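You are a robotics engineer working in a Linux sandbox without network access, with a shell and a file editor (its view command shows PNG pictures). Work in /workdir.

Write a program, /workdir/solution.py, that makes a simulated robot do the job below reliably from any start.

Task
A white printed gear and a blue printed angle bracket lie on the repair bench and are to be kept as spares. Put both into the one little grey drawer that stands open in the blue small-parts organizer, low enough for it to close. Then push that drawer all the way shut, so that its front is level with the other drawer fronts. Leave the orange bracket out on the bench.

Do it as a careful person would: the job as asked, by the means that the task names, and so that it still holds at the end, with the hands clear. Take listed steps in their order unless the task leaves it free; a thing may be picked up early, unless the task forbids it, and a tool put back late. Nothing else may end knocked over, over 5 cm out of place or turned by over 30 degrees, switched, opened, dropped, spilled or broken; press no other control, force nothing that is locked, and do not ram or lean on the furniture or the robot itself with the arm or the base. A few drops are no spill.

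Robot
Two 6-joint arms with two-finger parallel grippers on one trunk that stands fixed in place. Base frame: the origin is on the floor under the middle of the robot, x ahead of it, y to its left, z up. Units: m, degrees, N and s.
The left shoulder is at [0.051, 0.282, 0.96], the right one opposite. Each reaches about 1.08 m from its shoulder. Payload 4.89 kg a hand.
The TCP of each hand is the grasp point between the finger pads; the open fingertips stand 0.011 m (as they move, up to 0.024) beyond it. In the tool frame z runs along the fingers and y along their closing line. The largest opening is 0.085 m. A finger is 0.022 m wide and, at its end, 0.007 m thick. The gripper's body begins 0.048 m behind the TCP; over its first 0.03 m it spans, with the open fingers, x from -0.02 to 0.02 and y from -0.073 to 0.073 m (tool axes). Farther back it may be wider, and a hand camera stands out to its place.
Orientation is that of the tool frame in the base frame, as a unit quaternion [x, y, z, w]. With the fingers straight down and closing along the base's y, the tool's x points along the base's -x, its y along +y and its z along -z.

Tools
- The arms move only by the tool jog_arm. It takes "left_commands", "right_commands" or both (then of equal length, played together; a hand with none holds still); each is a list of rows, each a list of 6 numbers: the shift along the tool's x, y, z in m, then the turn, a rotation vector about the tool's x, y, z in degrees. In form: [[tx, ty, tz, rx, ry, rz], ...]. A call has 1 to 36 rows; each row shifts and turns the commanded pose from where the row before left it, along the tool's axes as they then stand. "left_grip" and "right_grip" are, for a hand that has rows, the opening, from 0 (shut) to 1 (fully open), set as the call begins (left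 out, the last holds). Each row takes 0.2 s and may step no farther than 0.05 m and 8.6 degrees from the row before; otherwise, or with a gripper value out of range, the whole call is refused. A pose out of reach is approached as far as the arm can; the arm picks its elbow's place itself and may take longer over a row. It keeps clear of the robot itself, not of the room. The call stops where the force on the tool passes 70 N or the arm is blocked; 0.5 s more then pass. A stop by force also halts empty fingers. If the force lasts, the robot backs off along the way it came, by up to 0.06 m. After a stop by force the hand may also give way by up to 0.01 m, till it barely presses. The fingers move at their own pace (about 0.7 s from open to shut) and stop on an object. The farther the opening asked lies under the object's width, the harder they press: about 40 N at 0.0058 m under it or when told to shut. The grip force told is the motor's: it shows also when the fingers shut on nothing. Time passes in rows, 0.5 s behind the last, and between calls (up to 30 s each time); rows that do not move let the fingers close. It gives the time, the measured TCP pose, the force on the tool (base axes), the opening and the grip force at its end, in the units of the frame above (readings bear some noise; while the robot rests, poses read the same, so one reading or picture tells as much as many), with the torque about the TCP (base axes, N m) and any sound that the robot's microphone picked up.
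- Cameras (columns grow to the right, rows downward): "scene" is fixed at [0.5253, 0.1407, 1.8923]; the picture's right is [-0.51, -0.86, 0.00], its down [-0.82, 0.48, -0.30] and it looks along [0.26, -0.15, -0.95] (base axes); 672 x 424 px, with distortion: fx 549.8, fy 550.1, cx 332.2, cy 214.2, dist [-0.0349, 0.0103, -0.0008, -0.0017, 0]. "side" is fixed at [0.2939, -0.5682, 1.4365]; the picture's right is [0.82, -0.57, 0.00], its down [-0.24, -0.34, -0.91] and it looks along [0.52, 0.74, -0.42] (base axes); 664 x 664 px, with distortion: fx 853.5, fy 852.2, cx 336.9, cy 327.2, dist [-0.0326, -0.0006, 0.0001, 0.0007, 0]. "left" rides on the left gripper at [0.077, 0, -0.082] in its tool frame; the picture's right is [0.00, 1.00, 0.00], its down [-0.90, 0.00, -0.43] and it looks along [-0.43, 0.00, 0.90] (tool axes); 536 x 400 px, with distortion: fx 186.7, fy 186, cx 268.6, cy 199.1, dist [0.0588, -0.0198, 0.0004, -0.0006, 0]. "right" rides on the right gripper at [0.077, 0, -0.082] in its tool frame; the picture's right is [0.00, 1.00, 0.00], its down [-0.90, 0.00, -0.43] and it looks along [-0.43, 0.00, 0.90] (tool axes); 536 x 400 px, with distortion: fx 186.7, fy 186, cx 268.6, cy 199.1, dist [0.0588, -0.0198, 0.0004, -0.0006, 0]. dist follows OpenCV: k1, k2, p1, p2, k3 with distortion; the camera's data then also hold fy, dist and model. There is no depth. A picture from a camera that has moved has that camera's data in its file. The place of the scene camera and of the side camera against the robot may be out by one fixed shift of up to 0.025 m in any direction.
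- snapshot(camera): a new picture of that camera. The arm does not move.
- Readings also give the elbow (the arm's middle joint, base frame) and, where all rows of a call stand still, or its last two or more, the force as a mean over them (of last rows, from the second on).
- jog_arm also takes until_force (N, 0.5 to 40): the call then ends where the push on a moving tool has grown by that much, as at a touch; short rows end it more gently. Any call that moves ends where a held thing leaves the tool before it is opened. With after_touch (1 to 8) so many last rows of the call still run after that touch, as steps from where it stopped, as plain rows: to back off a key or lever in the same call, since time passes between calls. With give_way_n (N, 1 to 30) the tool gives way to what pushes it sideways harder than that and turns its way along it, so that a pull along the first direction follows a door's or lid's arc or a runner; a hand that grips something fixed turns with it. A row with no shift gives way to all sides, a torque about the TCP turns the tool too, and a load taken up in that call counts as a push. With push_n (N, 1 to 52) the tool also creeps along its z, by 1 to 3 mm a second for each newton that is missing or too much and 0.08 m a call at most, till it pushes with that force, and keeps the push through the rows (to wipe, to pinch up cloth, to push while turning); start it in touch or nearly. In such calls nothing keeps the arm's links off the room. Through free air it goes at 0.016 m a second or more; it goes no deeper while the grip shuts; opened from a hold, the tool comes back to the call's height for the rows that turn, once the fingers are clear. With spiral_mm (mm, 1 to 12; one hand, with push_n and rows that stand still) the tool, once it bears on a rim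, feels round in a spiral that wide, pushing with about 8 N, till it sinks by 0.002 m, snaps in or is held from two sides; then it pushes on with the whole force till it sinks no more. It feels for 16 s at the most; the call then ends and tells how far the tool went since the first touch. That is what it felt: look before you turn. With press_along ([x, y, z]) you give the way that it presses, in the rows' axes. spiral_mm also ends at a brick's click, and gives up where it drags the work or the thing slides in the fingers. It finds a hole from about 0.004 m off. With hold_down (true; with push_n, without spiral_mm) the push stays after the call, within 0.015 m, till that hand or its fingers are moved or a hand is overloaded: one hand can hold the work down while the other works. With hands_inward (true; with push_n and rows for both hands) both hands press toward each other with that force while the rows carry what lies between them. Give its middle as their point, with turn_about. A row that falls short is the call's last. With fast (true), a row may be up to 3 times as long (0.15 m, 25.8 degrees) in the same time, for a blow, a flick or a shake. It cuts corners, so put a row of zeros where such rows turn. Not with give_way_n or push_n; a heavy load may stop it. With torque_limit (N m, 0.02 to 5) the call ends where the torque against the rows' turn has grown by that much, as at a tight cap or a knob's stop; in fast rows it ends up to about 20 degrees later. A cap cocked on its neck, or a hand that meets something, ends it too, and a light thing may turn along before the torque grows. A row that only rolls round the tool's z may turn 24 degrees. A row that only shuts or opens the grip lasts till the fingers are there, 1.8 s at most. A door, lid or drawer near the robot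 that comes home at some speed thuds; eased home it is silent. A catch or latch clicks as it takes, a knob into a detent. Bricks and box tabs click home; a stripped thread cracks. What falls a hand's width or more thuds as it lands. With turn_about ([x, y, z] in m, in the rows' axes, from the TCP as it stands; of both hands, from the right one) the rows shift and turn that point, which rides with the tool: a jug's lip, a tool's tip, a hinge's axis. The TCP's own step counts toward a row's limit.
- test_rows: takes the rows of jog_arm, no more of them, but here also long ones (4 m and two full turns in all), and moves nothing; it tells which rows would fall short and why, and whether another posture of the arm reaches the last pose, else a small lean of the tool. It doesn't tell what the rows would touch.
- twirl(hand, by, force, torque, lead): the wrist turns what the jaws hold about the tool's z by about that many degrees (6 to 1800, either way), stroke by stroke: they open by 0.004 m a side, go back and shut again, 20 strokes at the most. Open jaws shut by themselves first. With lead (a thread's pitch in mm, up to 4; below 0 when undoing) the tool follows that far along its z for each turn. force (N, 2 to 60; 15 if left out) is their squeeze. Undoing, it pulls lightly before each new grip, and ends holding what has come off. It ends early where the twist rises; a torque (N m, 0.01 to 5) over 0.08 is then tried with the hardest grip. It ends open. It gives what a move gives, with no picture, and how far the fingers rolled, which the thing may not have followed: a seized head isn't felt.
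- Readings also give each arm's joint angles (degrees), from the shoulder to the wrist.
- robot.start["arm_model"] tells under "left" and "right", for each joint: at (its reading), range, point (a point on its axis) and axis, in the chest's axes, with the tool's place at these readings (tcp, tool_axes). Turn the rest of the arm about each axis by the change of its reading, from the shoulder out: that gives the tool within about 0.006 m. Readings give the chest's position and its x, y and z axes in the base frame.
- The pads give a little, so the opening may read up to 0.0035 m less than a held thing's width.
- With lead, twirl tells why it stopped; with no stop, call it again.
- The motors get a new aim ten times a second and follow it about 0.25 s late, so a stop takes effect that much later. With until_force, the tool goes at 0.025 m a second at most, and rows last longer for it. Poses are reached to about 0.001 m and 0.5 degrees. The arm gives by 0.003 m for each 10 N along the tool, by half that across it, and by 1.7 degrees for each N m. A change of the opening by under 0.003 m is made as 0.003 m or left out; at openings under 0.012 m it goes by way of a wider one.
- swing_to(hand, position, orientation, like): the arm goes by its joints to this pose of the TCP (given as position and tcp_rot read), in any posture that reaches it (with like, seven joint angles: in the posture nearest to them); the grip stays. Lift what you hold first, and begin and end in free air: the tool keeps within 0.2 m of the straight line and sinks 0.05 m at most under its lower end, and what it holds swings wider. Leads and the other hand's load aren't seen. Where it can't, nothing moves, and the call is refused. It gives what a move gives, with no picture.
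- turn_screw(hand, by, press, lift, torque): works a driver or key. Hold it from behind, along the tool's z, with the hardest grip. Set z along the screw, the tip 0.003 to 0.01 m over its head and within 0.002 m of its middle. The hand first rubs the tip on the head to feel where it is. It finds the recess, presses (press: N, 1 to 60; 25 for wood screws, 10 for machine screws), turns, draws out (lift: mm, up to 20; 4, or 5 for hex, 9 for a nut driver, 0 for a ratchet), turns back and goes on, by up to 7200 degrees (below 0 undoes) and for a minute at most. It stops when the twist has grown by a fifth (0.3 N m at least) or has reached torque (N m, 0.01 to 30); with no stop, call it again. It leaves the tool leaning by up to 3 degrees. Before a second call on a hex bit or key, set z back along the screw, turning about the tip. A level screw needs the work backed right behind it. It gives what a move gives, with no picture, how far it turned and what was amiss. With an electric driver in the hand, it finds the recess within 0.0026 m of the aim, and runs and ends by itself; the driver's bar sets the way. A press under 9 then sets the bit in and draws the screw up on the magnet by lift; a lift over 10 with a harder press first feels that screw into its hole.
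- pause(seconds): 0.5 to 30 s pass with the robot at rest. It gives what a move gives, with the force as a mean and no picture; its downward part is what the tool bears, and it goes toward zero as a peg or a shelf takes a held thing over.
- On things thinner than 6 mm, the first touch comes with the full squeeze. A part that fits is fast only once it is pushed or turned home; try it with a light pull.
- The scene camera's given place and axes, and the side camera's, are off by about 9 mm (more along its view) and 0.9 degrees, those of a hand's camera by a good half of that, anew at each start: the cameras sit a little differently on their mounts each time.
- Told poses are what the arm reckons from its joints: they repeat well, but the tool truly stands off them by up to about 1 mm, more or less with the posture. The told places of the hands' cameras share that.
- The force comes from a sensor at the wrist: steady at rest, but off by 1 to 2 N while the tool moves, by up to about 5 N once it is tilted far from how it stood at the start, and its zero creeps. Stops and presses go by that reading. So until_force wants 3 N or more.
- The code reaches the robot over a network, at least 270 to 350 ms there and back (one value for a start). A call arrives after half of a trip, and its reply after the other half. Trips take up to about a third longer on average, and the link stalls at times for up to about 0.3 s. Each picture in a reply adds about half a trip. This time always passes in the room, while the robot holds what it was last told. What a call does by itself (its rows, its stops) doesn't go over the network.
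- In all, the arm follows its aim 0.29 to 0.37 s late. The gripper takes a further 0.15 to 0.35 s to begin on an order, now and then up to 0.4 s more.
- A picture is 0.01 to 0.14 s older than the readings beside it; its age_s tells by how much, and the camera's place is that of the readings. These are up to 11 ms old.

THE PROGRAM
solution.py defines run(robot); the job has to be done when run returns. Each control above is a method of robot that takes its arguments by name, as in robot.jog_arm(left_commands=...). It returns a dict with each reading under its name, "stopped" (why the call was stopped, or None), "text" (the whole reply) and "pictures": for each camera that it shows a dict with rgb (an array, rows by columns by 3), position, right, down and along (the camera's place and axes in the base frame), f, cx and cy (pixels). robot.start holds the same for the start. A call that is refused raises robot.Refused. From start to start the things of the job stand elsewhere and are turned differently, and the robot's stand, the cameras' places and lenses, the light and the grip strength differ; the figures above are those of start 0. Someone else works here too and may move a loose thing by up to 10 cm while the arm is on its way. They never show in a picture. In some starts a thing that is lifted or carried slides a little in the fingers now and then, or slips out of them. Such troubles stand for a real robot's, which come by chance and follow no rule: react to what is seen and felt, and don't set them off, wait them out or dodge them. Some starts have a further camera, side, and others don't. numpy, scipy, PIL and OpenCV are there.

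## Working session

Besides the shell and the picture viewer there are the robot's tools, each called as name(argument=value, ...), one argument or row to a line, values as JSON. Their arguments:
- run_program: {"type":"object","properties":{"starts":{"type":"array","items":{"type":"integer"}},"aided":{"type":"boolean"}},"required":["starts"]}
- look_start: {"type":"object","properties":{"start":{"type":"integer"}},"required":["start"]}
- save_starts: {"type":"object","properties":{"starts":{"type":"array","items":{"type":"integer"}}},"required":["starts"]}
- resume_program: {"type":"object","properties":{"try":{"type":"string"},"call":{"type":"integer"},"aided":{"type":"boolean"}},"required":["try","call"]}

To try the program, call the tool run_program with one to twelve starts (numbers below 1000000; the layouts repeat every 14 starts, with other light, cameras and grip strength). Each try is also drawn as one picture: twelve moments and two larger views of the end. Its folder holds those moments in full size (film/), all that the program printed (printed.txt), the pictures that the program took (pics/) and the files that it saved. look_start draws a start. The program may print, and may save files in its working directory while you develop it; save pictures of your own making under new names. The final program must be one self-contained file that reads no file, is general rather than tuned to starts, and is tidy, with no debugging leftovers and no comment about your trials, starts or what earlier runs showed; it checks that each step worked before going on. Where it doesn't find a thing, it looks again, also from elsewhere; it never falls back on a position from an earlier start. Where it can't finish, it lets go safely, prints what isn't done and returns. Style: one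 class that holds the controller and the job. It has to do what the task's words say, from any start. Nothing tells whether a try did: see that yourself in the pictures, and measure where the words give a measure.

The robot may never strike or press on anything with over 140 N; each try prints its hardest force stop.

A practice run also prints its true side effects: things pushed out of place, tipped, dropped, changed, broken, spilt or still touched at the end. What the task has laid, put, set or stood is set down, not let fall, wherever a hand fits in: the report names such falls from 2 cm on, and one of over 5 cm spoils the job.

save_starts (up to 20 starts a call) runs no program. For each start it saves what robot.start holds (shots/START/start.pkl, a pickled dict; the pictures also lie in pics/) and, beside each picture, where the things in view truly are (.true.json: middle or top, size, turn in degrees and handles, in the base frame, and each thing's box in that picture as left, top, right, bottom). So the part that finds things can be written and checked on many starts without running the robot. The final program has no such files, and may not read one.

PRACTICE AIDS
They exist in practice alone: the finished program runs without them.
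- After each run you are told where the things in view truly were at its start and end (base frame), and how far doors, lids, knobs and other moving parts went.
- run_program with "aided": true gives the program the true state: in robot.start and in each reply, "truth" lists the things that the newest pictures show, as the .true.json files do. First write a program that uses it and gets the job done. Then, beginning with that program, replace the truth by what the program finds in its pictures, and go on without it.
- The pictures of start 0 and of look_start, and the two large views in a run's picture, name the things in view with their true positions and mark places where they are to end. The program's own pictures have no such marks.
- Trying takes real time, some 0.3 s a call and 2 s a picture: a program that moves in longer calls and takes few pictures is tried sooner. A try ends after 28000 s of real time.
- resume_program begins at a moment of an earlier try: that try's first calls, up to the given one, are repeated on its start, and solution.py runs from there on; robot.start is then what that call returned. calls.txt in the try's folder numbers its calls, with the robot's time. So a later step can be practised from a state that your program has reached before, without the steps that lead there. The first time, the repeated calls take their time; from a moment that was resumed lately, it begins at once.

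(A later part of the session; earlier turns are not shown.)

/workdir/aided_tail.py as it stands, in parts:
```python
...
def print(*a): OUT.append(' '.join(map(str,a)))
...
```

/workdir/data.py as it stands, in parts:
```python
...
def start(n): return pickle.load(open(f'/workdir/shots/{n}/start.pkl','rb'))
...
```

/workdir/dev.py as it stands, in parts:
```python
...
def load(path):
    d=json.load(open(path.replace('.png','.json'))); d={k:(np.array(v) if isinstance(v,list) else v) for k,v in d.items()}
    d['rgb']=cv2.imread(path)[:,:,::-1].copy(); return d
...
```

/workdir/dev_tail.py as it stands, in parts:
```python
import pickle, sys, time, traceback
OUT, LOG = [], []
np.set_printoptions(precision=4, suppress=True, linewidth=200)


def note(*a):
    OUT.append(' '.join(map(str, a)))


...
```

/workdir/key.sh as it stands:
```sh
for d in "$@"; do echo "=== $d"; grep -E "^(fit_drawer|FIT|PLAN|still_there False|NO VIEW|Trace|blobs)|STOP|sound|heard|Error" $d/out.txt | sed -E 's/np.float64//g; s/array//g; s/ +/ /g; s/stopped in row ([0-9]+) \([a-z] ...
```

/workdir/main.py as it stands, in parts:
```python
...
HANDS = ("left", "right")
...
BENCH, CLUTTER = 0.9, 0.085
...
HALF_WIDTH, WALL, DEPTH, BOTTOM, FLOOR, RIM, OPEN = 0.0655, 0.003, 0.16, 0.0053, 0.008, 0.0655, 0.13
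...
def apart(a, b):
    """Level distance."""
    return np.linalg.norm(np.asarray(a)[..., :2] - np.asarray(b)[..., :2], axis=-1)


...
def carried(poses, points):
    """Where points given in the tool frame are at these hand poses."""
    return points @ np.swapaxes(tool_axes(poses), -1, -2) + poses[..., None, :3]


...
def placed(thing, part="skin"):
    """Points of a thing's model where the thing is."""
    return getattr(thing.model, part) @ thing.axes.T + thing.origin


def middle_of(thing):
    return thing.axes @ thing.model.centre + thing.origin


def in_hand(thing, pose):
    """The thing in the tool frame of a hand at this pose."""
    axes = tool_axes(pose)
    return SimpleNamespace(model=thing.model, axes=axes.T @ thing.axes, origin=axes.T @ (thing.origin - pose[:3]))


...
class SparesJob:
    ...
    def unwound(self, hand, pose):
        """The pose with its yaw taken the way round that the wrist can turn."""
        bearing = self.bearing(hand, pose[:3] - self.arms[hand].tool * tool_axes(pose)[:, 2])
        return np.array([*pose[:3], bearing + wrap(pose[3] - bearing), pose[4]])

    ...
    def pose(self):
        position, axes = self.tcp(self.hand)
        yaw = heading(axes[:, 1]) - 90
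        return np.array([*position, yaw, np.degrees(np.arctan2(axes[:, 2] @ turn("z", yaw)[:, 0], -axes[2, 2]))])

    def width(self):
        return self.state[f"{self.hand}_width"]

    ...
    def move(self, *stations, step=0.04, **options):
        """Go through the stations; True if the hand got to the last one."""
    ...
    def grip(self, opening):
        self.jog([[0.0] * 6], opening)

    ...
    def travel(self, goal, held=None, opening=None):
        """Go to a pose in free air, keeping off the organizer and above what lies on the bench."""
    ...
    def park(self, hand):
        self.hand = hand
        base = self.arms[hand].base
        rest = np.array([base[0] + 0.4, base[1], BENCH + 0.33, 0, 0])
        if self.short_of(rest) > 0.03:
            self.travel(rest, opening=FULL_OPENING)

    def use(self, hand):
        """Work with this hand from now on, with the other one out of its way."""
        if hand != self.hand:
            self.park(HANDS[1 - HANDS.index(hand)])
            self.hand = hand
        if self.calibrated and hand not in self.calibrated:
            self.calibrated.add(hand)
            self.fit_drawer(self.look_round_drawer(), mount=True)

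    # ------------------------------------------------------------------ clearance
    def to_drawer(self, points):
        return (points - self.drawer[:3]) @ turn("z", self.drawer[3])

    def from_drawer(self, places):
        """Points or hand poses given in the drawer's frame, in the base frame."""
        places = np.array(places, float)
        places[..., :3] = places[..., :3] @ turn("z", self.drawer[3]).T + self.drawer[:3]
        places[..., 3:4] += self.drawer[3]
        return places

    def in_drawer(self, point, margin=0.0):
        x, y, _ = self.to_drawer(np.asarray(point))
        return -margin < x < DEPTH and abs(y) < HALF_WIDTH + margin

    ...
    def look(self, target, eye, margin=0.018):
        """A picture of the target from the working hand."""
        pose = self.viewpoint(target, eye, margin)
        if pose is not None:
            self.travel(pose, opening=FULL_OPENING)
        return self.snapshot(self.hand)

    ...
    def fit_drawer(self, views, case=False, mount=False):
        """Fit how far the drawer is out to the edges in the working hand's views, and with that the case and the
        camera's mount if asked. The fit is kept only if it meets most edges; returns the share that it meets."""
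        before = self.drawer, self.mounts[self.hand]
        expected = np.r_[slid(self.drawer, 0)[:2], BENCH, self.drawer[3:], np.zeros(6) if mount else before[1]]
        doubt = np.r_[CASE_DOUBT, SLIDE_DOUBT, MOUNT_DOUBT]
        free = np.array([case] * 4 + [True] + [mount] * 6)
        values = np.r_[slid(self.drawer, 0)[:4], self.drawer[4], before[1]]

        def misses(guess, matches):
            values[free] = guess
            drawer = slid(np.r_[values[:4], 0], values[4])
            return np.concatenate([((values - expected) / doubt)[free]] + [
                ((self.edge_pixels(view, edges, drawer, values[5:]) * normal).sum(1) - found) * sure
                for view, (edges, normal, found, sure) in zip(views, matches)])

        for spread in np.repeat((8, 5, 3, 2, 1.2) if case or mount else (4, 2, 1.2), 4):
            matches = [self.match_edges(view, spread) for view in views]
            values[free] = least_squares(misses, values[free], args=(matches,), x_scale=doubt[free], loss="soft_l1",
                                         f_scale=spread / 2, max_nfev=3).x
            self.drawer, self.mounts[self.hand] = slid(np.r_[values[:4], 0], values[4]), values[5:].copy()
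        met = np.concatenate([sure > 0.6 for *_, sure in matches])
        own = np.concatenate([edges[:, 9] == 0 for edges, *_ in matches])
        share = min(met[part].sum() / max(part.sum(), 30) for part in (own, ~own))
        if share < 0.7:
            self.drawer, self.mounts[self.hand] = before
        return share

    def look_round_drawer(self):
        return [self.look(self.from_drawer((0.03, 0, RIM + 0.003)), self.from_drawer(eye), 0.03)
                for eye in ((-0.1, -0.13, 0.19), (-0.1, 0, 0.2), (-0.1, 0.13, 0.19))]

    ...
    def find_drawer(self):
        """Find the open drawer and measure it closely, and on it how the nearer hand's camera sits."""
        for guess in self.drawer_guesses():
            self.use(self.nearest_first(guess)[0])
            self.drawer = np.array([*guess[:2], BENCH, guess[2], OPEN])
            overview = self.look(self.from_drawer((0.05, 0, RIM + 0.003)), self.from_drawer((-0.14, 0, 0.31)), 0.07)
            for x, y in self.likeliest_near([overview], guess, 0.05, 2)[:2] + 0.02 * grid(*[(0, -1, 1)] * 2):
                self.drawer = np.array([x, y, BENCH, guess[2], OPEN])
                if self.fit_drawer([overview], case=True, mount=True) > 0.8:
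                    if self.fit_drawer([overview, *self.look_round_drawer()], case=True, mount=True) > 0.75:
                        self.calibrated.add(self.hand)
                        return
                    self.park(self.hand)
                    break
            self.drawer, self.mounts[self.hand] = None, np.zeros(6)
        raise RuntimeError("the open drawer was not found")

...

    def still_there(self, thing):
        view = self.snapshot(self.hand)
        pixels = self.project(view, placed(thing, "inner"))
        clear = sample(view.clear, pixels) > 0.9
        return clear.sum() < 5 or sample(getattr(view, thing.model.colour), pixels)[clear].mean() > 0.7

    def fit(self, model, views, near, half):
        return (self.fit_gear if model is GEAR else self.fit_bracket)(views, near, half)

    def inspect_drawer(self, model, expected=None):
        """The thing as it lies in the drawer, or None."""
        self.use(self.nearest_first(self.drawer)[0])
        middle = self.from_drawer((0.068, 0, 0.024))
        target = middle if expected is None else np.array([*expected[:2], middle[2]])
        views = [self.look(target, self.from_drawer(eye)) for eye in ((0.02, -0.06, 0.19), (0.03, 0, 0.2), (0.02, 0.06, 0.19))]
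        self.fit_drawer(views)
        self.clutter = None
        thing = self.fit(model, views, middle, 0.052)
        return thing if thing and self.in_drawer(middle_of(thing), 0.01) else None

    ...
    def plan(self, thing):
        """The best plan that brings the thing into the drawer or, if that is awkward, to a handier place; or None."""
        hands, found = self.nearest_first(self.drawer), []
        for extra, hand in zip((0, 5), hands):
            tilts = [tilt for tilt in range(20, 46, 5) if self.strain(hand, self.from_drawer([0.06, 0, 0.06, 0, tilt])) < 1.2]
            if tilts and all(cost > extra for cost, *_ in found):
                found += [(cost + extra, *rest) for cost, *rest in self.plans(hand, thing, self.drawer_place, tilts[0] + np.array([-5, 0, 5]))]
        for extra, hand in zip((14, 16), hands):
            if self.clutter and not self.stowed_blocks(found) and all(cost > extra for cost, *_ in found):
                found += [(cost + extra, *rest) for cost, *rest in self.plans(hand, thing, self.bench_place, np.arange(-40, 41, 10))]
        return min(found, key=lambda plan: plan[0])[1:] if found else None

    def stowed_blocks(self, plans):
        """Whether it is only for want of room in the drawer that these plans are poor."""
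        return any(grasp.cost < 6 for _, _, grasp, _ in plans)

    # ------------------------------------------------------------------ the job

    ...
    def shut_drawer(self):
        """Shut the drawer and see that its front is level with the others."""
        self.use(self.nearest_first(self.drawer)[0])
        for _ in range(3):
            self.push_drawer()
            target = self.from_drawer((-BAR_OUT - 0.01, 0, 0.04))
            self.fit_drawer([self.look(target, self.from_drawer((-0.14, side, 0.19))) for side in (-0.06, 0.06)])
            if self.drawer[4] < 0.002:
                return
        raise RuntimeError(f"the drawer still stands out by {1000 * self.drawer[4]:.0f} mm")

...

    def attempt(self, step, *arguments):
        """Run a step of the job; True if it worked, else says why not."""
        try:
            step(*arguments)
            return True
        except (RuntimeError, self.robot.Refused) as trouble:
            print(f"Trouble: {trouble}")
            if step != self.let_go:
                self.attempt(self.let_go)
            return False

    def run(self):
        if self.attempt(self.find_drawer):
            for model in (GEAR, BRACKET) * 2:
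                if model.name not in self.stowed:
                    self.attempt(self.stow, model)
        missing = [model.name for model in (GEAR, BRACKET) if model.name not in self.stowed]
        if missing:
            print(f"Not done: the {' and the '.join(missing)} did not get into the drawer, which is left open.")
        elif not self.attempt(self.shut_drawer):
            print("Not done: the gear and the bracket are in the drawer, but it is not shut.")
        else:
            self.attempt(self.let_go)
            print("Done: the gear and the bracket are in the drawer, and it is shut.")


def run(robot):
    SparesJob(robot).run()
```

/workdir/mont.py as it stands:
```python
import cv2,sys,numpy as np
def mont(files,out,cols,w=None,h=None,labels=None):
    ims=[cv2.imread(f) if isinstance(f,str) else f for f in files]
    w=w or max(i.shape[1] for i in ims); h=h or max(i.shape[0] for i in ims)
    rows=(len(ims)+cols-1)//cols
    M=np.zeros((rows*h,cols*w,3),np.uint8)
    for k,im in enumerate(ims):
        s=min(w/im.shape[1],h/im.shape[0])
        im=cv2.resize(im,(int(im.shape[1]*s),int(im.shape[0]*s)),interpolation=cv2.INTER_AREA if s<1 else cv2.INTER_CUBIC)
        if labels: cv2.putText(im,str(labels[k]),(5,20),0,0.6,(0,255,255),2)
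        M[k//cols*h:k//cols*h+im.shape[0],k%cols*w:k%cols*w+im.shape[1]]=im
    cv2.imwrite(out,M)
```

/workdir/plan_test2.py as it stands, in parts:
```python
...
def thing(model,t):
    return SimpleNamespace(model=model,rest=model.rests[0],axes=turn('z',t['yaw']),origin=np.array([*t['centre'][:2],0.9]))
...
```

```bash
cd /workdir && python - <<'EOF'
s=open('/workdir/main.py').read()
def rep(a,b):
    global s
    assert s.count(a)==1,(s.count(a),a)
    s=s.replace(a,b)
rep("""            self.fit_drawer(self.look_round_drawer(), mount=True)
""","""            self.fit_drawer(self.look_round_drawer(), case=True, mount=True)
""")
rep("""        share = min(met[part].sum() / max(part.sum(), 30) for part in (own, ~own))
""","""        share = min(met[part].sum() / max(part.sum(), 30) for part in ((own, ~own) if case else (own,)))
""")
rep("""for spread in np.repeat((8, 5, 3, 2, 1.2) if case or mount else (4, 2, 1.2), 4):""","""for spread in np.repeat((8, 5, 3, 2, 1.2) if case else (4, 2, 1.2), 4):""")
rep("""            self.fit_drawer([self.look(target, self.from_drawer((-0.14, side, 0.19))) for side in (-0.06, 0.06)])
""","""            views = [self.look(target, self.from_drawer((-0.14, side, 0.19))) for side in (-0.06, 0.06)]
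            self.fit_drawer(views, case=True)
""")
rep("""        middle = self.from_drawer((0.068, 0, 0.024))
        target = middle if expected is None else np.array([*expected[:2], middle[2]])
""","""        middle = self.from_drawer((DEPTH / 2, 0, 0.024))
        target = np.array([*expected[:2], middle[2]])
""")
rep("def inspect_drawer(self, model, expected=None):","def inspect_drawer(self, model, expected):")
rep("thing = self.fit(model, views, middle, 0.052)","thing = self.fit(model, views, middle, 0.058)")
rep("""        for extra, hand in zip((14, 16), hands):
            if self.clutter and not self.stowed_blocks(found) and all(cost > extra for cost, *_ in found):
""","""        awkward = all(grasp.cost > 6 for _, _, grasp, _ in found)
        for extra, hand in zip((14, 16), hands):
            if awkward and self.clutter and all(cost > extra for cost, *_ in found):
""")
rep('''    def stowed_blocks(self, plans):
        """Whether it is only for want of room in the drawer that these plans are poor."""
        return any(grasp.cost < 6 for _, _, grasp, _ in plans)

''','')
rep("""        self.park(self.hand)

    def attempt""","""        self.park(self.hand or HANDS[0])

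    def attempt""")
rep("except (RuntimeError, self.robot.Refused) as trouble:","except Exception as trouble:")
open('/workdir/main.py','w').write(s)

s=open('/workdir/dev_tail.py').read()
rep('''    def still_there(self, thing):''','''    def attempt(self, step, *arguments):
        def traced(*a):
            try:
                return step(*a)
            except Exception:
                note('Error', traceback.format_exc()[-500:])
                raise
        return super().attempt(step if step == self.let_go else traced, *arguments)

    drops = None

    def carry(self, thing, grasp, place):
        if self.drops is None:
            self.rng = np.random.default_rng(int(self.robot.start['pictures']['scene']['rgb'].sum()) + SEED)
            self.drops = dict(DROPS)
        name = thing.model.name
        if self.drops.get(name, 0) > 0 and not self.in_drawer(grasp.pose[:3]):
            self.drops[name] -= 1
            held = in_hand(thing, self.pose())
            self.move(grasp.above, step=0.015)
            if not self.holding:
                return middle_of(thing)
            a, b = self.unwound(self.hand, grasp.above), self.unwound(self.hand, place.above)
            far = max(apart(a, b), 0.01)
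            f = np.clip(1 - self.rng.uniform(*(DROP_BACK if self.drops[name] else DROP_LAST)) / far, 0, 1)
            goal = a + f * (b - a)
            goal[4] += self.rng.uniform(0, DROP_TILT)
            goal[2] += BENCH + 0.09 - carried(goal, placed(held))[:, 2].min()
            self.travel(goal, held)
            spot = carried(self.pose(), middle_of(held)[None])[0]
            self.holding = False
            self.grip(self.width() + 0.02)
            note('Trace DROPPED', name, self.to_drawer(spot), goal[4])
            return spot
        return super().carry(thing, grasp, place)

    def still_there(self, thing):''')
rep("OUT, LOG = [], []","OUT, LOG = [], []\nSEED, DROPS, DROP_BACK, DROP_LAST, DROP_TILT = 0, {}, (0.04, 0.16), (0.0, 0.06), 25\n#SCENARIO")
open('/workdir/dev_tail.py','w').write(s)
EOF
cat > build.sh <<'EOF'
cd /workdir; cat main.py dev_tail.py | sed "s/^#SCENARIO/$1/" > solution.py; python -c "import solution"
EOF
bash build.sh "DROPS = dict(gear=2, bracket=2)"; grep -n "^DROPS" solution.py
```

```text
1128:DROPS = dict(gear=2, bracket=2)
```

run_program(
  starts=[0,1,3,5,6,13],
  aided=true,
)

```text
start 0: the program ran to its end; ended at 234 s after 92 calls; force stops 0; side effects: none; picture: runs/009_start0/film.png
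truly, at the start (base frame, m): printed gear middle [0.77, 0.097, 0.909], turned 107.0 degrees; spare compartment top [0.984, 0.196, 0.908], turned -90.0 degrees; printed bracket middle [0.761, -0.164, 0.92], turned -175.0 degrees; spare drawer middle [0.997, 0.196, 0.925], slid to 0.13 (shut 0.0, open 0.16); printed bracket middle [0.7, -0.1, 0.918], turned 180.0 degrees; new brass nozzle middle [0.69, -0.14, 0.904], turned 180.0 degrees; wire brush middle [0.693, -0.283, 0.918], turned 178.0 degrees; pliers middle [0.718, 0.342, 0.908], turned -20.0 degrees; worn brass nozzle middle [0.8, -0.22, 0.974], turned -90.0 degrees
truly, at the end (base frame, m): printed gear middle [1.069, 0.225, 0.917], turned 108.0 degrees; spare compartment top [1.114, 0.196, 0.908], turned -90.0 degrees; printed bracket middle [1.099, 0.187, 0.926], turned 41.0 degrees; spare drawer middle [1.127, 0.196, 0.925], slid to -0.0 (shut 0.0, open 0.16); wire brush middle [0.693, -0.283, 0.918], turned 178.0 degrees; belt pulley middle [0.67, -0.56, 0.908], turned 180.0 degrees; ball bearing middle [0.7, -0.48, 0.903], turned 180.0 degrees; pliers middle [0.718, 0.342, 0.908], turned -20.0 degrees; cross screwdriver middle [0.7, 0.6, 0.915], turned -75.0 degrees
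truly, parts that move: spare drawer slides from 0 (shut) to 160 (open) mm: 130 at the start, -0 to 130 on the way, -0 at the end; spring drawer slides from 0 (shut) to 160 (open) mm: 0 at the start, 0 to 0 on the way, 0 at the end; desiccant drawer slides from 0 (shut) to 160 (open) mm: 0 at the start, 0 to 0 on the way, 0 at the end; pulley drawer slides from 0 (shut) to 160 (open) mm: 0 at the start, 0 to 0 on the way, 0 at the end; board drawer slides from 0 (shut) to 160 (open) mm: 0 at the start, 0 to 0 on the way, 0 at the end; saver drawer slides from 0 (shut) to 160 (open) mm: 0 at the start, 0 to 0 on the way, 0 at the end; bearing drawer slides from 0 (shut) to 160 (open) mm: 0 at the start, 0 to 0 on the way, 0 at the end; thumbwheel drawer slides from 0 (shut) to 160 (open) mm: 0 at the start, 0 to 0 on the way, 0 at the end
Done: the gear and the bracket are in the drawer, and it is shut.

start 1: the program ran to its end; ended at 288 s after 111 calls; force stops 0; side effects: none; picture: runs/009_start1/film.png
truly, at the start (base frame, m): printed gear middle [-0.014, 0.67, 0.909], turned 66.0 degrees; spare compartment top [0.004, 0.984, 0.908], turned 0.0 degrees; printed bracket middle [0.276, 0.68, 0.918], turned -151.0 degrees; spare drawer middle [0.004, 0.997, 0.925], slid to 0.13 (shut 0.0, open 0.16); wire brush middle [0.483, 0.693, 0.918], turned -92.0 degrees; worn brass nozzle middle [0.42, 0.8, 0.974], turned 0.0 degrees; new brass nozzle middle [0.34, 0.69, 0.904], turned -90.0 degrees; ball bearing middle [0.68, 0.7, 0.903], turned -90.0 degrees; belt pulley middle [0.76, 0.67, 0.908], turned -90.0 degrees; printed bracket middle [0.189, 0.7, 0.918], turned -90.0 degrees
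truly, at the end (base frame, m): printed gear middle [0.002, 1.141, 0.917], turned -32.0 degrees; printed bracket middle [0.016, 1.083, 0.926], turned -153.0 degrees; spare drawer middle [0.004, 1.127, 0.925], slid to -0.0 (shut 0.0, open 0.16); wire brush middle [0.483, 0.693, 0.918], turned -92.0 degrees
truly, parts that move: spare drawer slides from 0 (shut) to 160 (open) mm: 130 at the start, -0 to 130.2 on the way, -0 at the end; spring drawer slides from 0 (shut) to 160 (open) mm: 0 at the start, 0 to 0 on the way, 0 at the end; desiccant drawer slides from 0 (shut) to 160 (open) mm: 0 at the start, 0 to 0 on the way, 0 at the end; pulley drawer slides from 0 (shut) to 160 (open) mm: 0 at the start, 0 to 0 on the way, 0 at the end; board drawer slides from 0 (shut) to 160 (open) mm: 0 at the start, 0 to 0 on the way, 0 at the end; saver drawer slides from 0 (shut) to 160 (open) mm: 0 at the start, 0 to 0 on the way, 0 at the end; bearing drawer slides from 0 (shut) to 160 (open) mm: 0 at the start, 0 to 0 on the way, 0 at the end; thumbwheel drawer slides from 0 (shut) to 160 (open) mm: 0 at the start, 0 to 0 on the way, 0 at the end
Done: the gear and the bracket are in the drawer, and it is shut.

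start 3: the program ran to its end; ended at 245 s after 96 calls; force stops 0; side effects: none; picture: runs/009_start3/film.png
truly, at the start (base frame, m): printed gear middle [0.701, -0.198, 0.909], turned -38.0 degrees; spare compartment top [1.034, -0.054, 0.908], turned -90.0 degrees; printed bracket middle [0.803, -0.193, 0.918], turned -121.0 degrees; spare drawer middle [1.047, -0.054, 0.925], slid to 0.13 (shut 0.0, open 0.16); pliers middle [0.768, 0.093, 0.908], turned -20.0 degrees; printed bracket middle [0.75, -0.434, 0.918], turned -180.0 degrees
truly, at the end (base frame, m): printed gear middle [1.233, -0.042, 0.917], turned -101.0 degrees; spare compartment top [1.164, -0.054, 0.908], turned -90.0 degrees; printed bracket middle [1.153, -0.059, 0.917], turned -48.0 degrees; spare drawer middle [1.177, -0.054, 0.925], slid to -0.0 (shut 0.0, open 0.16); wire brush middle [0.743, -0.533, 0.918], turned 178.0 degrees; printed bracket middle [0.75, -0.434, 0.918], turned -180.0 degrees; cross screwdriver middle [0.75, 0.35, 0.915], turned -75.0 degrees
truly, parts that move: spare drawer slides from 0 (shut) to 160 (open) mm: 130 at the start, -0 to 130.4 on the way, -0 at the end; spring drawer slides from 0 (shut) to 160 (open) mm: 0 at the start, 0 to 0 on the way, 0 at the end; desiccant drawer slides from 0 (shut) to 160 (open) mm: 0 at the start, 0 to 0 on the way, 0 at the end; pulley drawer slides from 0 (shut) to 160 (open) mm: 0 at the start, 0 to 0 on the way, 0 at the end; board drawer slides from 0 (shut) to 160 (open) mm: 0 at the start, 0 to 0 on the way, 0 at the end; saver drawer slides from 0 (shut) to 160 (open) mm: 0 at the start, 0 to 0 on the way, 0 at the end; bearing drawer slides from 0 (shut) to 160 (open) mm: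 0 at the start, 0 to 0 on the way, 0 at the end; thumbwheel drawer slides from 0 (shut) to 160 (open) mm: 0 at the start, 0 to 0 on the way, 0 at the end
Done: the gear and the bracket are in the drawer, and it is shut.

start 5: the program ran to its end; ended at 644 s after 274 calls; force stops 0; side effects: white gear was dropped, not set down; blue bracket was dropped, not set down; printed gear was let fall 7 cm into its place; printed bracket was let fall 9 cm into its place; picture: runs/009_start5/film.png
truly, at the start (base frame, m): printed gear middle [0.729, -0.127, 0.909], turned 66.0 degrees; spare compartment top [0.934, -0.054, 0.908], turned -90.0 degrees; printed bracket middle [0.644, -0.144, 0.918], turned -119.0 degrees; spare drawer middle [0.947, -0.054, 0.925], slid to 0.13 (shut 0.0, open 0.16); printed bracket middle [0.698, -0.3, 0.918], turned 180.0 degrees; wire brush middle [0.643, -0.533, 0.918], turned 178.0 degrees; pliers middle [0.668, 0.092, 0.908], turned -20.0 degrees; cross screwdriver middle [0.65, 0.35, 0.915], turned -75.0 degrees
truly, at the end (base frame, m): printed gear middle [1.023, -0.062, 0.917], turned 133.0 degrees; spare compartment top [0.934, -0.054, 0.908], turned -90.0 degrees; printed bracket middle [0.948, -0.054, 0.917], turned 32.0 degrees; spare drawer middle [0.947, -0.054, 0.925], slid to 0.1304 (shut 0.0, open 0.16); wire brush middle [0.643, -0.533, 0.918], turned 178.0 degrees; cross screwdriver middle [0.65, 0.35, 0.915], turned -75.0 degrees; hex key set middle [0.65, 0.6, 0.914], turned -90.0 degrees; printed bracket middle [0.698, -0.3, 0.918], turned 180.0 degrees
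truly, parts that move: spare drawer slides from 0 (shut) to 160 (open) mm: 130 at the start, 129.9 to 130.4 on the way, 130.4 at the end; spring drawer slides from 0 (shut) to 160 (open) mm: 0 at the start, 0 to 0 on the way, 0 at the end; pulley drawer slides from 0 (shut) to 160 (open) mm: 0 at the start, 0 to 0 on the way, 0 at the end; desiccant drawer slides from 0 (shut) to 160 (open) mm: 0 at the start, 0 to 0 on the way, 0 at the end; board drawer slides from 0 (shut) to 160 (open) mm: 0 at the start, 0 to 0 on the way, 0 at the end; saver drawer slides from 0 (shut) to 160 (open) mm: 0 at the start, 0 to 0 on the way, 0 at the end; bearing drawer slides from 0 (shut) to 160 (open) mm: 0 at the start, 0 to 0 on the way, 0 at the end; hot end drawer slides from 0 (shut) to 370 (open) mm: 0 at the start, 0 to 0 on the way, 0 at the end
Trouble: the gear was not found
Trouble: the gear was not found
Not done: the gear did not get into the drawer, which is left open.

start 6: the program ran to its end; ended at 314 s after 121 calls; force stops 0; side effects: none; picture: runs/009_start6/film.png
truly, at the start (base frame, m): printed gear middle [0.833, 0.243, 0.909], turned 92.0 degrees; spare compartment top [1.084, 0.296, 0.908], turned -90.0 degrees; printed bracket middle [0.8, -0.149, 0.918], turned 173.0 degrees; spare drawer middle [1.097, 0.296, 0.925], slid to 0.13 (shut 0.0, open 0.16)
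truly, at the end (base frame, m): printed gear middle [1.233, 0.281, 0.917], turned 90.0 degrees; printed bracket middle [1.192, 0.279, 0.931], turned -88.0 degrees; spare drawer middle [1.227, 0.296, 0.925], slid to -0.0 (shut 0.0, open 0.16); belt pulley middle [0.77, -0.46, 0.908], turned 180.0 degrees
truly, parts that move: spare drawer slides from 0 (shut) to 160 (open) mm: 130 at the start, -0 to 130.1 on the way, -0 at the end; spring drawer slides from 0 (shut) to 160 (open) mm: 0 at the start, 0 to 0 on the way, 0 at the end; pulley drawer slides from 0 (shut) to 160 (open) mm: 0 at the start, 0 to 0 on the way, 0 at the end; desiccant drawer slides from 0 (shut) to 160 (open) mm: 0 at the start, 0 to 0 on the way, 0 at the end; board drawer slides from 0 (shut) to 160 (open) mm: 0 at the start, 0 to 0 on the way, 0 at the end; saver drawer slides from 0 (shut) to 160 (open) mm: 0 at the start, 0 to 0 on the way, 0 at the end; bearing drawer slides from 0 (shut) to 160 (open) mm: 0 at the start, 0 to 0 on the way, 0 at the end; thumbwheel drawer slides from 0 (shut) to 160 (open) mm: 0 at the start, 0 to 0 on the way, 0 at the end
Done: the gear and the bracket are in the drawer, and it is shut.

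start 13: the program ran to its end; ended at 1250 s after 398 calls; force stops 0; side effects: none; picture: runs/009_start13/film.png
truly, at the start (base frame, m): printed gear middle [0.525, 0.568, 0.909], turned 158.0 degrees; spare compartment top [0.663, 0.728, 0.908], turned -45.0 degrees; printed bracket middle [0.494, 0.449, 0.918], turned 46.0 degrees; spare drawer middle [0.673, 0.738, 0.925], slid to 0.13 (shut 0.0, open 0.16); pliers middle [0.372, 0.644, 0.908], turned 25.0 degrees; printed bracket middle [0.607, 0.325, 0.918], turned -135.0 degrees
truly, at the end (base frame, m): printed gear middle [0.504, 0.555, 0.909], turned 10.0 degrees; spare compartment top [0.664, 0.729, 0.908], turned -45.0 degrees; printed bracket middle [0.655, 0.742, 0.928], turned -135.0 degrees; spare drawer middle [0.673, 0.738, 0.925], slid to 0.1296 (shut 0.0, open 0.16); printed bracket middle [0.607, 0.325, 0.918], turned -135.0 degrees; pliers middle [0.372, 0.644, 0.908], turned 25.0 degrees; new brass nozzle middle [0.693, 0.283, 0.904], turned -135.0 degrees
truly, parts that move: spare drawer slides from 0 (shut) to 160 (open) mm: 130 at the start, 129.6 to 130 on the way, 129.6 at the end; spring drawer slides from 0 (shut) to 160 (open) mm: 0 at the start, 0 to 0 on the way, 0 at the end; desiccant drawer slides from 0 (shut) to 160 (open) mm: 0 at the start, 0 to 0 on the way, 0 at the end; pulley drawer slides from 0 (shut) to 160 (open) mm: 0 at the start, 0 to 0 on the way, 0 at the end; board drawer slides from 0 (shut) to 160 (open) mm: 0 at the start, 0 to 0 on the way, 0 at the end; saver drawer slides from 0 (shut) to 160 (open) mm: 0 at the start, 0 to 0 on the way, 0 at the end; bearing drawer slides from 0 (shut) to 160 (open) mm: 0 at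 the start, 0 to 0 on the way, 0 at the end; thumbwheel drawer slides from 0 (shut) to 160 (open) mm: 0 at the start, 0 to 0 on the way, 0 at the end
Trouble: the gear did not stay in the fingers
Trouble: the gear did not stay in the fingers
Not done: the gear did not get into the drawer, which is left open.
```

```bash
cd /workdir && for s in 0 1 3 6; do W=170 bash key.sh runs/009_start$s | grep -E "^(===|FIT|PLAN|Trace)"; done; W=170 bash key.sh runs/009_start5 | grep -E "^(===|FIT|PLAN|Trace)" | head -12;  W=190 bash key.sh runs/009_start13 | grep -vE "^(blobs|fit_dr)" | head -24
```

```text
=== runs/009_start0
FIT gear (0, ([0.7694, 0.0956, 0.9 ]), 0, 'D', ([-0.1304, -0.0982, 0. ])) true [([0.77, 0.097, 0.909], 107.0, 0)] 0.7s
PLAN ('left', ([ 0.7681, 0.0959, 0.9343, -15. , 5. ]), 0.018, (0.45), '->', ([0.0823, 0. , 0.0482]), 0, (25.0), (1.69)) 3.3s
Trace DROPPED gear [-0.0799 -0.0784 0.1049] 26.86841814488281
FIT gear (0, ([0.8168, 0.115 , 0.9 ]), 0, 'D', ([-0.0829, -0.079 , 0. ])) true [([0.817, 0.116, 0.909], 112.0, 0)] 0.6s
PLAN ('left', ([0.8154, 0.115 , 0.9343, 0. , 5. ]), 0.018, (0.48), '->', ([ 0.0823, -0. , 0.0482]), 0, (25.0), (1.69)) 3.2s
Trace DROPPED gear [ 0.0558 -0.0018 0.109 ] 40.469525635789864
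FIT gear (0, ([0.9523, 0.1939, 0.908 ]), 0, 'D', ([ 0.0524, -0.0009, 0.008 ])) true [([0.953, 0.194, 0.917], 108.0, 0)] 0.9s
PLAN ('left', ([ 0.9482, 0.1939, 0.9435, 0. , 15. ]), 0.018, (1.48), '->', ([ 0.0845, -0. , 0.0465]), 0, (25.0), (1.08)) 4.5s
FIT gear (0, ([0.9389, 0.2209, 0.908 ]), 0, 'D', ([0.0392, 0.0262, 0.008 ])) true [([0.939, 0.221, 0.917], 108.0, 0)] 0.9s
PLAN None 0.2s
FIT bracket (0, ([ 0.7636, -0.1661, 0.9011]), -176, 'D', ([-0.1383, -0.3598, 0.0011])) true [([0.761, -0.164, 0.92], -175.0, 3), ([0.7, -0.1, 0.918], 180.0, 0)] 0.3s
PLAN ('left', ([ 0.7358, -0.1665, 0.9434, -86.104 , 25. ]), 0.008, (0.58), '->', ([ 0.0866, -0.017 , 0.0556]), -10, (30.0), (1.61)) 5.3s
Trace DROPPED bracket [ 0.0317 -0.0492 0.1058] 38.87089345934258
FIT bracket (0, ([0.9693, 0.1867, 0.908 ]), 40, 'D', ([ 0.0696, -0.0082, 0.008 ])) true [([0.97, 0.187, 0.926], 41.0, 0)] 0.3s
=== runs/009_start1
FIT gear (0, ([-0.0132, 0.6695, 0.9 ]), 0, 'D', ([-0.2303, 0.0192, 0. ])) true [([-0.014, 0.67, 0.909], 66.0, 0)] 0.7s
PLAN ('left', ([ -0.0132, 0.6695, 0.9334, 135. , 0. ]), 0.018, (0.89), '->', ([0.0816, 0. , 0.0487]), 0, (25.0), (2.24)) 4.8s
Trace DROPPED gear [-0.0565 0.0119 0.1072] 28.982179840772726
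FIT gear (0, ([-0.0073, 0.8413, 0.9 ]), 0, 'D', ([-0.0585, 0.0127, 0. ])) true [([-0.008, 0.842, 0.909], 32.0, 0)] 0.8s
PLAN ('left', ([-0.0073, 0.8386, 0.935 , 90. , 10. ]), 0.018, (0.75), '->', ([ 0.0833, -0. , 0.0475]), 0, (25.0), (1.3)) 4.4s
Trace DROPPED gear [0.0125 0.0046 0.1008] 22.357266618942926
FIT gear (1, ([0.0028, 1.0109, 0.926 ]), 0, 'D', ([0.1116, 0.0019, 0.026 ])) true [([0.002, 1.011, 0.917], -32.0, 180)] 1.0s
FIT bracket (0, ([0.2765, 0.6796, 0.9 ]), -151, 'D', ([-0.2209, -0.2705, 0. ])) true [([0.276, 0.68, 0.918], -151.0, 0), ([0.189, 0.7, 0.918], -90.0, 0)] 0.3s
PLAN ('left', ([ 0.2522, 0.6698, 0.944 , -241.1533, 10. ]), 0.008, (0.19), '->', ([0.0492, 0.01 , 0.052 ]), 0, (10.0), (0.64)) 5.5s
FIT bracket (0, ([0.3108, 0.7322, 0.9 ]), -152, 'D', ([-0.1683, -0.305 , 0. ])) true [([0.31, 0.733, 0.918], -152.0, 0), ([0.189, 0.7, 0.918], -90.0, 0)] 0.3s
PLAN ('left', ([ 0.2863, 0.7228, 0.944 , -241.8486, 10. ]), 0.008, (0.17), '->', ([0.0492, 0.01 , 0.052 ]), 0, (10.0), (0.64)) 5.1s
Trace DROPPED bracket [-0.0166 -0.1074 0.105 ] 23.669201805968182
FIT bracket (0, ([0.1116, 0.8663, 0.9 ]), -173, 'D', ([-0.0335, -0.1063, 0. ])) true [([0.111, 0.867, 0.918], -173.0, 0), ([0.189, 0.7, 0.918], -90.0, 0)] 0.3s
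PLAN ('left', ([ 0.0854, 0.8665, 0.944 , -263.3529, 10. ]), 0.008, (0.32), '->', ([0.0492, 0.01 , 0.052 ]), 0, (10.0), (0.64)) 5.2s
Trace DROPPED bracket [ 0.0572 -0.0149 0.1064] 31.501775983811186
FIT bracket (0, ([0.0176, 0.9515, 0.908 ]), -153, 'D', ([ 0.0521, -0.0127, 0.008 ])) true [([0.016, 0.953, 0.926], -153.0, 0)] 0.3s
=== runs/009_start3
FIT gear (0, ([ 0.7008, -0.1987, 0.9 ]), 0, 'D', ([-0.2493, -0.1437, 0. ])) true [([0.701, -0.198, 0.909], -38.0, 0)] 0.7s
PLAN ('right', ([ 0.6968, -0.1997, 0.9355, 15. , 15. ]), 0.018, (1.92), '->', ([0.0732, 0.005 , 0.0488]), 10, (40.0), (3.31)) 3.4s
Trace DROPPED gear [ 0.0103 -0.0186 0.1062] 39.77356061345493
FIT gear None true [([1.097, -0.045, 0.917], -100.0, 180)] 0.7s
FIT gear None true [([1.097, -0.045, 0.917], -100.0, 180)] 0.8s
FIT gear (1, ([ 1.0867, -0.0463, 0.942 ]), 0, 'D', ([0.138 , 0.0079, 0.042 ])) true [([1.097, -0.045, 0.917], -100.0, 180), ([1.134, 0.246, 0.917], -121.0, 0)] 0.8s
FIT bracket (0, ([ 0.8028, -0.1934, 0.9 ]), -121, 'D', ([-0.1461, -0.1387, 0. ])) true [([0.803, -0.193, 0.918], -121.0, 0), ([0.75, -0.434, 0.918], -180.0, 0)] 0.3s
PLAN ('right', ([ 0.7876, -0.2146, 0.9448, -31.3142, 30. ]), 0.008, (0.64), '->', ([ 0.0497, -0.01 , 0.0542]), 0, (35.0), (1.14)) 4.9s
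Trace DROPPED bracket [-0.0036 -0.019 0.1035] 36.1293439031822
FIT bracket (0, ([ 0.9218, -0.1678, 0.9 ]), 175, 'D', ([-0.0271, -0.1132, 0. ])) true [([0.922, -0.167, 0.918], 175.0, 0), ([0.75, -0.434, 0.918], -180.0, 0)] 0.3s
PLAN ('right', ([ 0.8959, -0.165 , 0.9448, 84.9902, 20. ]), 0.008, (1.13), '->', ([0.0512, 0.008 , 0.0566]), 10, (35.0), (1.69)) 4.0s
Trace DROPPED bracket [ 0.0255 -0.0448 0.1073] 42.00630420239733
FIT bracket (0, ([ 1.0238, -0.0567, 0.9054]), -47, 'D', ([ 0.075 , -0.0023, 0.0053])) true [([1.023, -0.059, 0.917], -48.0, 159)] 0.3s
=== runs/009_start6
FIT gear (0, ([0.8334, 0.2422, 0.9 ]), 0, 'D', ([-0.1677, -0.0523, 0. ])) true [([0.833, 0.243, 0.909], 92.0, 0)] 0.6s
PLAN ('left', ([ 0.8306, 0.2422, 0.9349, 0. , 10. ]), 0.018, (1.05), '->', ([0.0761, 0. , 0.0493]), 0, (40.0), (3.09)) 3.0s
Trace DROPPED gear [-0.0197 -0.0177 0.1056] 35.88993502033963
FIT gear (1, ([0.9214, 0.2751, 0.918 ]), 0, 'D', ([-0.0796, -0.0196, 0.018 ])) true [([0.921, 0.276, 0.909], 89.0, 180), ([1.184, 0.54, 0.917], 122.0, 0)] 0.5s
PLAN ('left', ([ 0.9192, 0.2751, 0.9314, 0. , 10. ]), 0.0486, (1.04), '->', ([ 0.08 , -0.0124, 0.0506]), -20, (40.0), (12.97)) 3.8s
Trace DROPPED gear [ 0.0145 -0.0093 0.1093] 54.23131461718597
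FIT gear (0, ([1.102, 0.279, 0.908]), 0, 'D', ([ 0.1008, -0.016 , 0.008 ])) true [([1.101, 0.28, 0.917], 91.0, 0)] 0.9s
FIT bracket (0, ([ 0.8014, -0.1503, 0.9 ]), 172, 'D', ([-0.2007, -0.4448, 0. ])) true [([0.8, -0.149, 0.918], 173.0, 0), ([0.8, -0.099, 0.918], 180.0, 0)] 0.3s
PLAN ('left', ([ 0.7764, -0.1413, 0.9448, 262.1797, 20. ]), 0.008, (2.26), '->', ([ 0.0302, -0.01 , 0.0539]), 0, (25.0), (3.15)) 3.8s
Trace DROPPED bracket [-0.0173 -0.0992 0.1032] 29.769919233426045
FIT bracket (0, ([0.9938, 0.1777, 0.9 ]), -52, 'D', ([-0.0076, -0.1172, 0. ])) true [([0.992, 0.178, 0.918], -51.0, 0)] 0.3s
PLAN ('left', ([ 0.9965, 0.1466, 0.9432, -141.5035, -45. ]), 0.008, (4.93), '->', ([0.0285, 0.0287, 0.0638]), -10, (25.0), (4.71)) 6.6s
FIT bracket (0, ([0.9944, 0.1775, 0.9 ]), -51, 'D', ([-0.007 , -0.1174, 0. ])) true [([0.992, 0.178, 0.918], -51.0, 0)] 0.3s
PLAN ('left', ([ 1.0068, 0.154 , 0.9432, 39.4187, 45. ]), 0.008, (22.55), '->', ([ 0.0434, -0.01 , 0.0563]), 0, (30.0), (2.17)) 11.8s
FIT bracket (0, ([0.9369, 0.1868, 0.9 ]), -51, 'D', ([-0.0645, -0.1079, 0. ])) true [([0.935, 0.188, 0.918], -50.0, 0)] 0.3s
PLAN ('left', ([ 0.9519, 0.1654, 0.9448, 39.4473, 30. ]), 0.008, (0.74), '->', ([ 0.044 , -0.01 , 0.0528]), 0, (30.0), (1.64)) 2.4s
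Trace DROPPED bracket [ 0.0273 -0.0039 0.1069] 52.529069309221
FIT bracket (0, ([1.0681, 0.2756, 0.918 ]), -90, 'D', ([ 0.0672, -0.0194, 0.018 ])) true [([1.063, 0.279, 0.932], -88.0, 17)] 0.3s
=== runs/009_start5
FIT gear (0, ([ 0.7282, -0.1258, 0.9 ]), 0, 'D', ([-0.1214, -0.0735, 0. ])) true [([0.729, -0.127, 0.909], 66.0, 0)] 0.8s
PLAN ('right', ([ 0.7268, -0.1262, 0.9343, 15. , 5. ]), 0.018, (0.45), '->', ([ 0.0823, -0. , 0.0482]), 0, (25.0), (1.69)) 3.1s
FIT gear (0, ([ 0.6979, -0.2122, 0.9 ]), 0, 'D', ([-0.1517, -0.1599, 0. ])) true [([0.699, -0.214, 0.909], 70.0, 0)] 0.7s
PLAN ('right', ([ 0.6965, -0.2126, 0.9343, 15. , 5. ]), 0.018, (0.45), '->', ([ 0.0823, -0. , 0.0482]), 0, (25.0), (1.69)) 3.1s
Trace DROPPED gear [-0.008 -0.0503 0.1038] 23.063002807452303
FIT gear (1, ([ 0.7786, -0.1004, 0.918 ]), 0, 'D', ([-0.071, -0.048, 0.018])) true [([0.779, -0.103, 0.909], 122.0, 180)] 0.7s
PLAN ('right', ([ 0.7764, -0.101 , 0.9314, 15. , 10. ]), 0.0486, (0.54), '->', ([ 0.0848, -0. , 0.0461]), 0, (20.0), (6.73)) 9.6s
Trace DROPPED gear [ 0.0078 -0.0201 0.1048] 34.911272338552486
FIT gear None true [([1.001, -0.062, 0.917], 159.0, 180), ([1.034, 0.19, 0.917], 122.0, 0)] 0.8s
FIT gear None true [([1.001, -0.062, 0.917], 159.0, 180)] 0.7s
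FIT gear None true [([1.001, -0.062, 0.917], 159.0, 180)] 0.9s
=== runs/009_start13
FIT gear (0, ([0.5257, 0.5677, 0.9 ]), 0, 'D', ([-0.1267, -0.0154, 0. ])) true [([0.525, 0.568, 0.909], 158.0, 0)] 0.8s
PLAN ('left', ([ 0.5245, 0.567 , 0.9343, 30. , 5. ]), 0.018, (0.46), '->', ([ 0.0823, -0. , 0.0482]), 0, (25.0), (1.69)) 4.5s
still_there False [[0.442, 0.547, 0.909]]
FIT gear (0, ([0.4419, 0.5465, 0.9 ]), 0, 'D', ([-0.2008, 0.0291, 0. ])) true [([0.442, 0.547, 0.909], 149.0, 0)] 0.7s
PLAN ('left', ([ 0.4407, 0.5458, 0.9343, 30. , 5. ]), 0.018, (0.45), '->', ([ 0.0823, -0. , 0.0482]), 0, (25.0), (1.69)) 4.7s
Trace DROPPED gear [-0.0183 0.008 0.104 ] 22.396513194250563
FIT gear (1, ([0.5439, 0.6339, 0.918 ]), 0, 'D', ([-0.067 , 0.0183, 0.018 ])) true [([0.544, 0.634, 0.909], 147.0, 180)] 0.7s
PLAN ('left', ([ 0.5439, 0.6339, 0.9299, 45. , 0. ]), 0.0486, (0.14), '->', ([-0.1519, -0.0097, 0.0298]), 0, (0.0), (0.41)) 9.9s
 [144] l traced/stow/carry/grip 1 [ 0.5223 0.5924 1.0223 45.0629 13.2352] w 0.068 F [0.2, 0.9, 0.0] ['heard: thud']
Trace DROPPED gear [-0.1077 0.0039 0.105 ] 13.302586874400413
FIT gear (1, ([0.5383, 0.6003, 0.918 ]), 0, 'D', ([-0.0947, -0.0014, 0.018 ])) true [([0.538, 0.601, 0.909], 158.0, 180)] 0.6s
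PLAN ('left', ([ 0.5383, 0.6003, 0.9299, 45. , 0. ]), 0.0486, (0.09), '->', ([-0.1513, -0.0012, 0.0298]), 0, (0.0), (0.32)) 8.8s
 [195] l carry/carry/ease/move 10 {'until_force': 3.5} [ 0.4983 0.5607 0.9294 45.3895 0. ] w 0.049 F [-0.5, -0.3, 1.1] STOP r9 FORCE
FIT gear (1, ([0.4987, 0.5601, 0.918 ]), 0, 'D', ([-0.1512, -0.0016, 0.018 ])) true [([0.498, 0.56, 0.909], 158.0, 180)] 0.7s
PLAN ('left', ([ 0.4987, 0.5601, 0.9299, 30. , 0. ]), 0.0486, (0.07), '->', ([-0.1512, -0.0016, 0.0298]), 0, (0.0), (0.33)) 9.2s
 [251] l carry/carry/ease/move 10 {'until_force': 3.5} [ 0.4984 0.5601 0.9302 44.9226 0.1935] w 0.0482 F [-0.1, 0.1, 1.4] STOP r10 FORCE
FIT gear (1, ([0.4989, 0.5604, 0.918 ]), 0, 'D', ([-0.1507, -0.0016, 0.018 ])) true [([0.498, 0.56, 0.909], 173.0, 180)] 0.6s
PLAN ('left', ([ 0.4989, 0.5604, 0.9299, 30. , 0. ]), 0.0486, (0.07), '->', ([-0.1507, -0.0016, 0.0298]), 0, (0.0), (0.32)) 8.8s
 [306] l carry/carry/ease/move 10 {'until_force': 3.5} [ 0.4987 0.56 0.9308 45.5388 -0.2283] w 0.0482 F [-0.4, -0.2, 0.9] STOP r9 FORCE
FIT gear (1, ([0.4981, 0.559 , 0.918 ]), 0, 'D', ([-0.1524, -0.002 , 0.018 ])) true [] 0.6s
PLAN ('left', ([ 0.4981, 0.559 , 0.9299, 30. , 0. ]), 0.0486, (0.07), '->', ([-0.1524, -0.002 , 0.0298]), 0, (0.0), (0.34)) 7.9s
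 [361] l carry/carry/ease/move 9 {'until_force': 3.5} [ 0.4981 0.5589 0.9301 45.2842 0.1323] w 0.0482 F [0.5, 0.1, 1.2] STOP r9 FORCE
FIT gear (1, ([0.4983, 0.5588, 0.918 ]), 0, 'D', ([-0.1524, -0.0022, 0.018 ])) true [] 0.7s
```

```bash
cd /workdir; f(){ sed -E 's/ +/ /g; s/stopped in row ([0-9]+) \([a-z]+ hand\): /r\1 /; s/the force on the tool changed by as much as was asked; the/FORCE/; s/np.float64//g; s/array//g' | cut -c1-170; }; grep -vE "^ +(pic|view)" runs/009_start0/out.txt | awk '/0.9482/{p=1} p{print; if(++n>6)exit}' | f; grep -vE "^ +(pic|view)" runs/009_start6/out.txt | awk '/-141.5035/{p=1} p{print; if(++n>4)exit}' | f
cat > t14.py <<'EOF'
import pickle,sys,cv2,numpy as np
from mont import mont
L=pickle.load(open('runs/009_start5/log.pkl','rb'))
I=[i for i,e in enumerate(L) if 'inspect_drawer' in e['tag']]
print(I[:12])
E=[L[i] for i in I[:3]]+[L[i] for i in I[3:6]]
mont([e['pic']['rgb'][...,::-1].copy() for e in E],'v/a.png',3,536,400)
EOF
python t14.py
```

```text
PLAN ('left', ([ 0.9482, 0.1939, 0.9435, 0. , 15. ]), 0.018, (1.48), '->', ([ 0.0845, -0. , 0.0465]), 0, (25.0), (1.08)) 4.5s
 [118] l stow/pick/travel/move 17 [ 0.9479 0.1929 1.0099 -0.0446 14.9323] w 0.0359 F [-0.7, -0.7, 0.4] 
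 [121] l stow/pick/ease/move 11 {'until_force': 5} [ 0.9484 0.1945 0.9586 -0.0833 15.1741] w 0.0359 F [-0.2, -1.1, 0.2] 
 [124] l stow/pick/ease/move 11 {'until_force': 3.5} [ 0.9479 0.1943 0.9516 -0.0298 14.9321] w 0.0359 F [-0.3, -0.7, 1.6] STOP r8 FORCE c 
 [126] l traced/stow/pick/move 4 [ 0.9486 0.1938 1.0096 -0.0836 15.0605] w 0.0359 F [-0.7, -0.9, 0.2] 
 [131] l inspect_drawer/look/travel/move 17 [ 0.9024 0.1947 1.0264 -253.6233 -10.2062] w 0.0851 F [0.5, -0.1, 0.1] 
 [133] l inspect_drawer/look/travel/move 2 [ 0.9124 0.2541 1.0078 -253.6593 -9.9406] w 0.0851 F [0.4, -0.7, 0.3] 
PLAN ('left', ([ 0.9965, 0.1466, 0.9432, -141.5035, -45. ]), 0.008, (4.93), '->', ([0.0285, 0.0287, 0.0638]), -10, (25.0), (4.71)) 6.6s
 [174] l stow/pick/travel/move 35 [ 0.967 0.2744 1.0129 -260.6754 -31.4074] w 0.0265 F [-0.2, -0.6, 0.9] 
 [176] l stow/pick/travel/move 1 [ 0.9661 0.2259 1.0149 -252.3015 -32.1033] w 0.0265 F [-0.2, -0.1, 0.2] 
 [178] l look_over/look/travel/move 3 [ 0.8988 0.2215 1.0694 -238.6268 -19.9118] w 0.0853 F [0.3, -0.3, 0.0] 
blobs bracket left [[0.996, 0.175]]
[22, 23, 24, 29, 30, 31, 50, 51, 52, 83, 84, 85]
```

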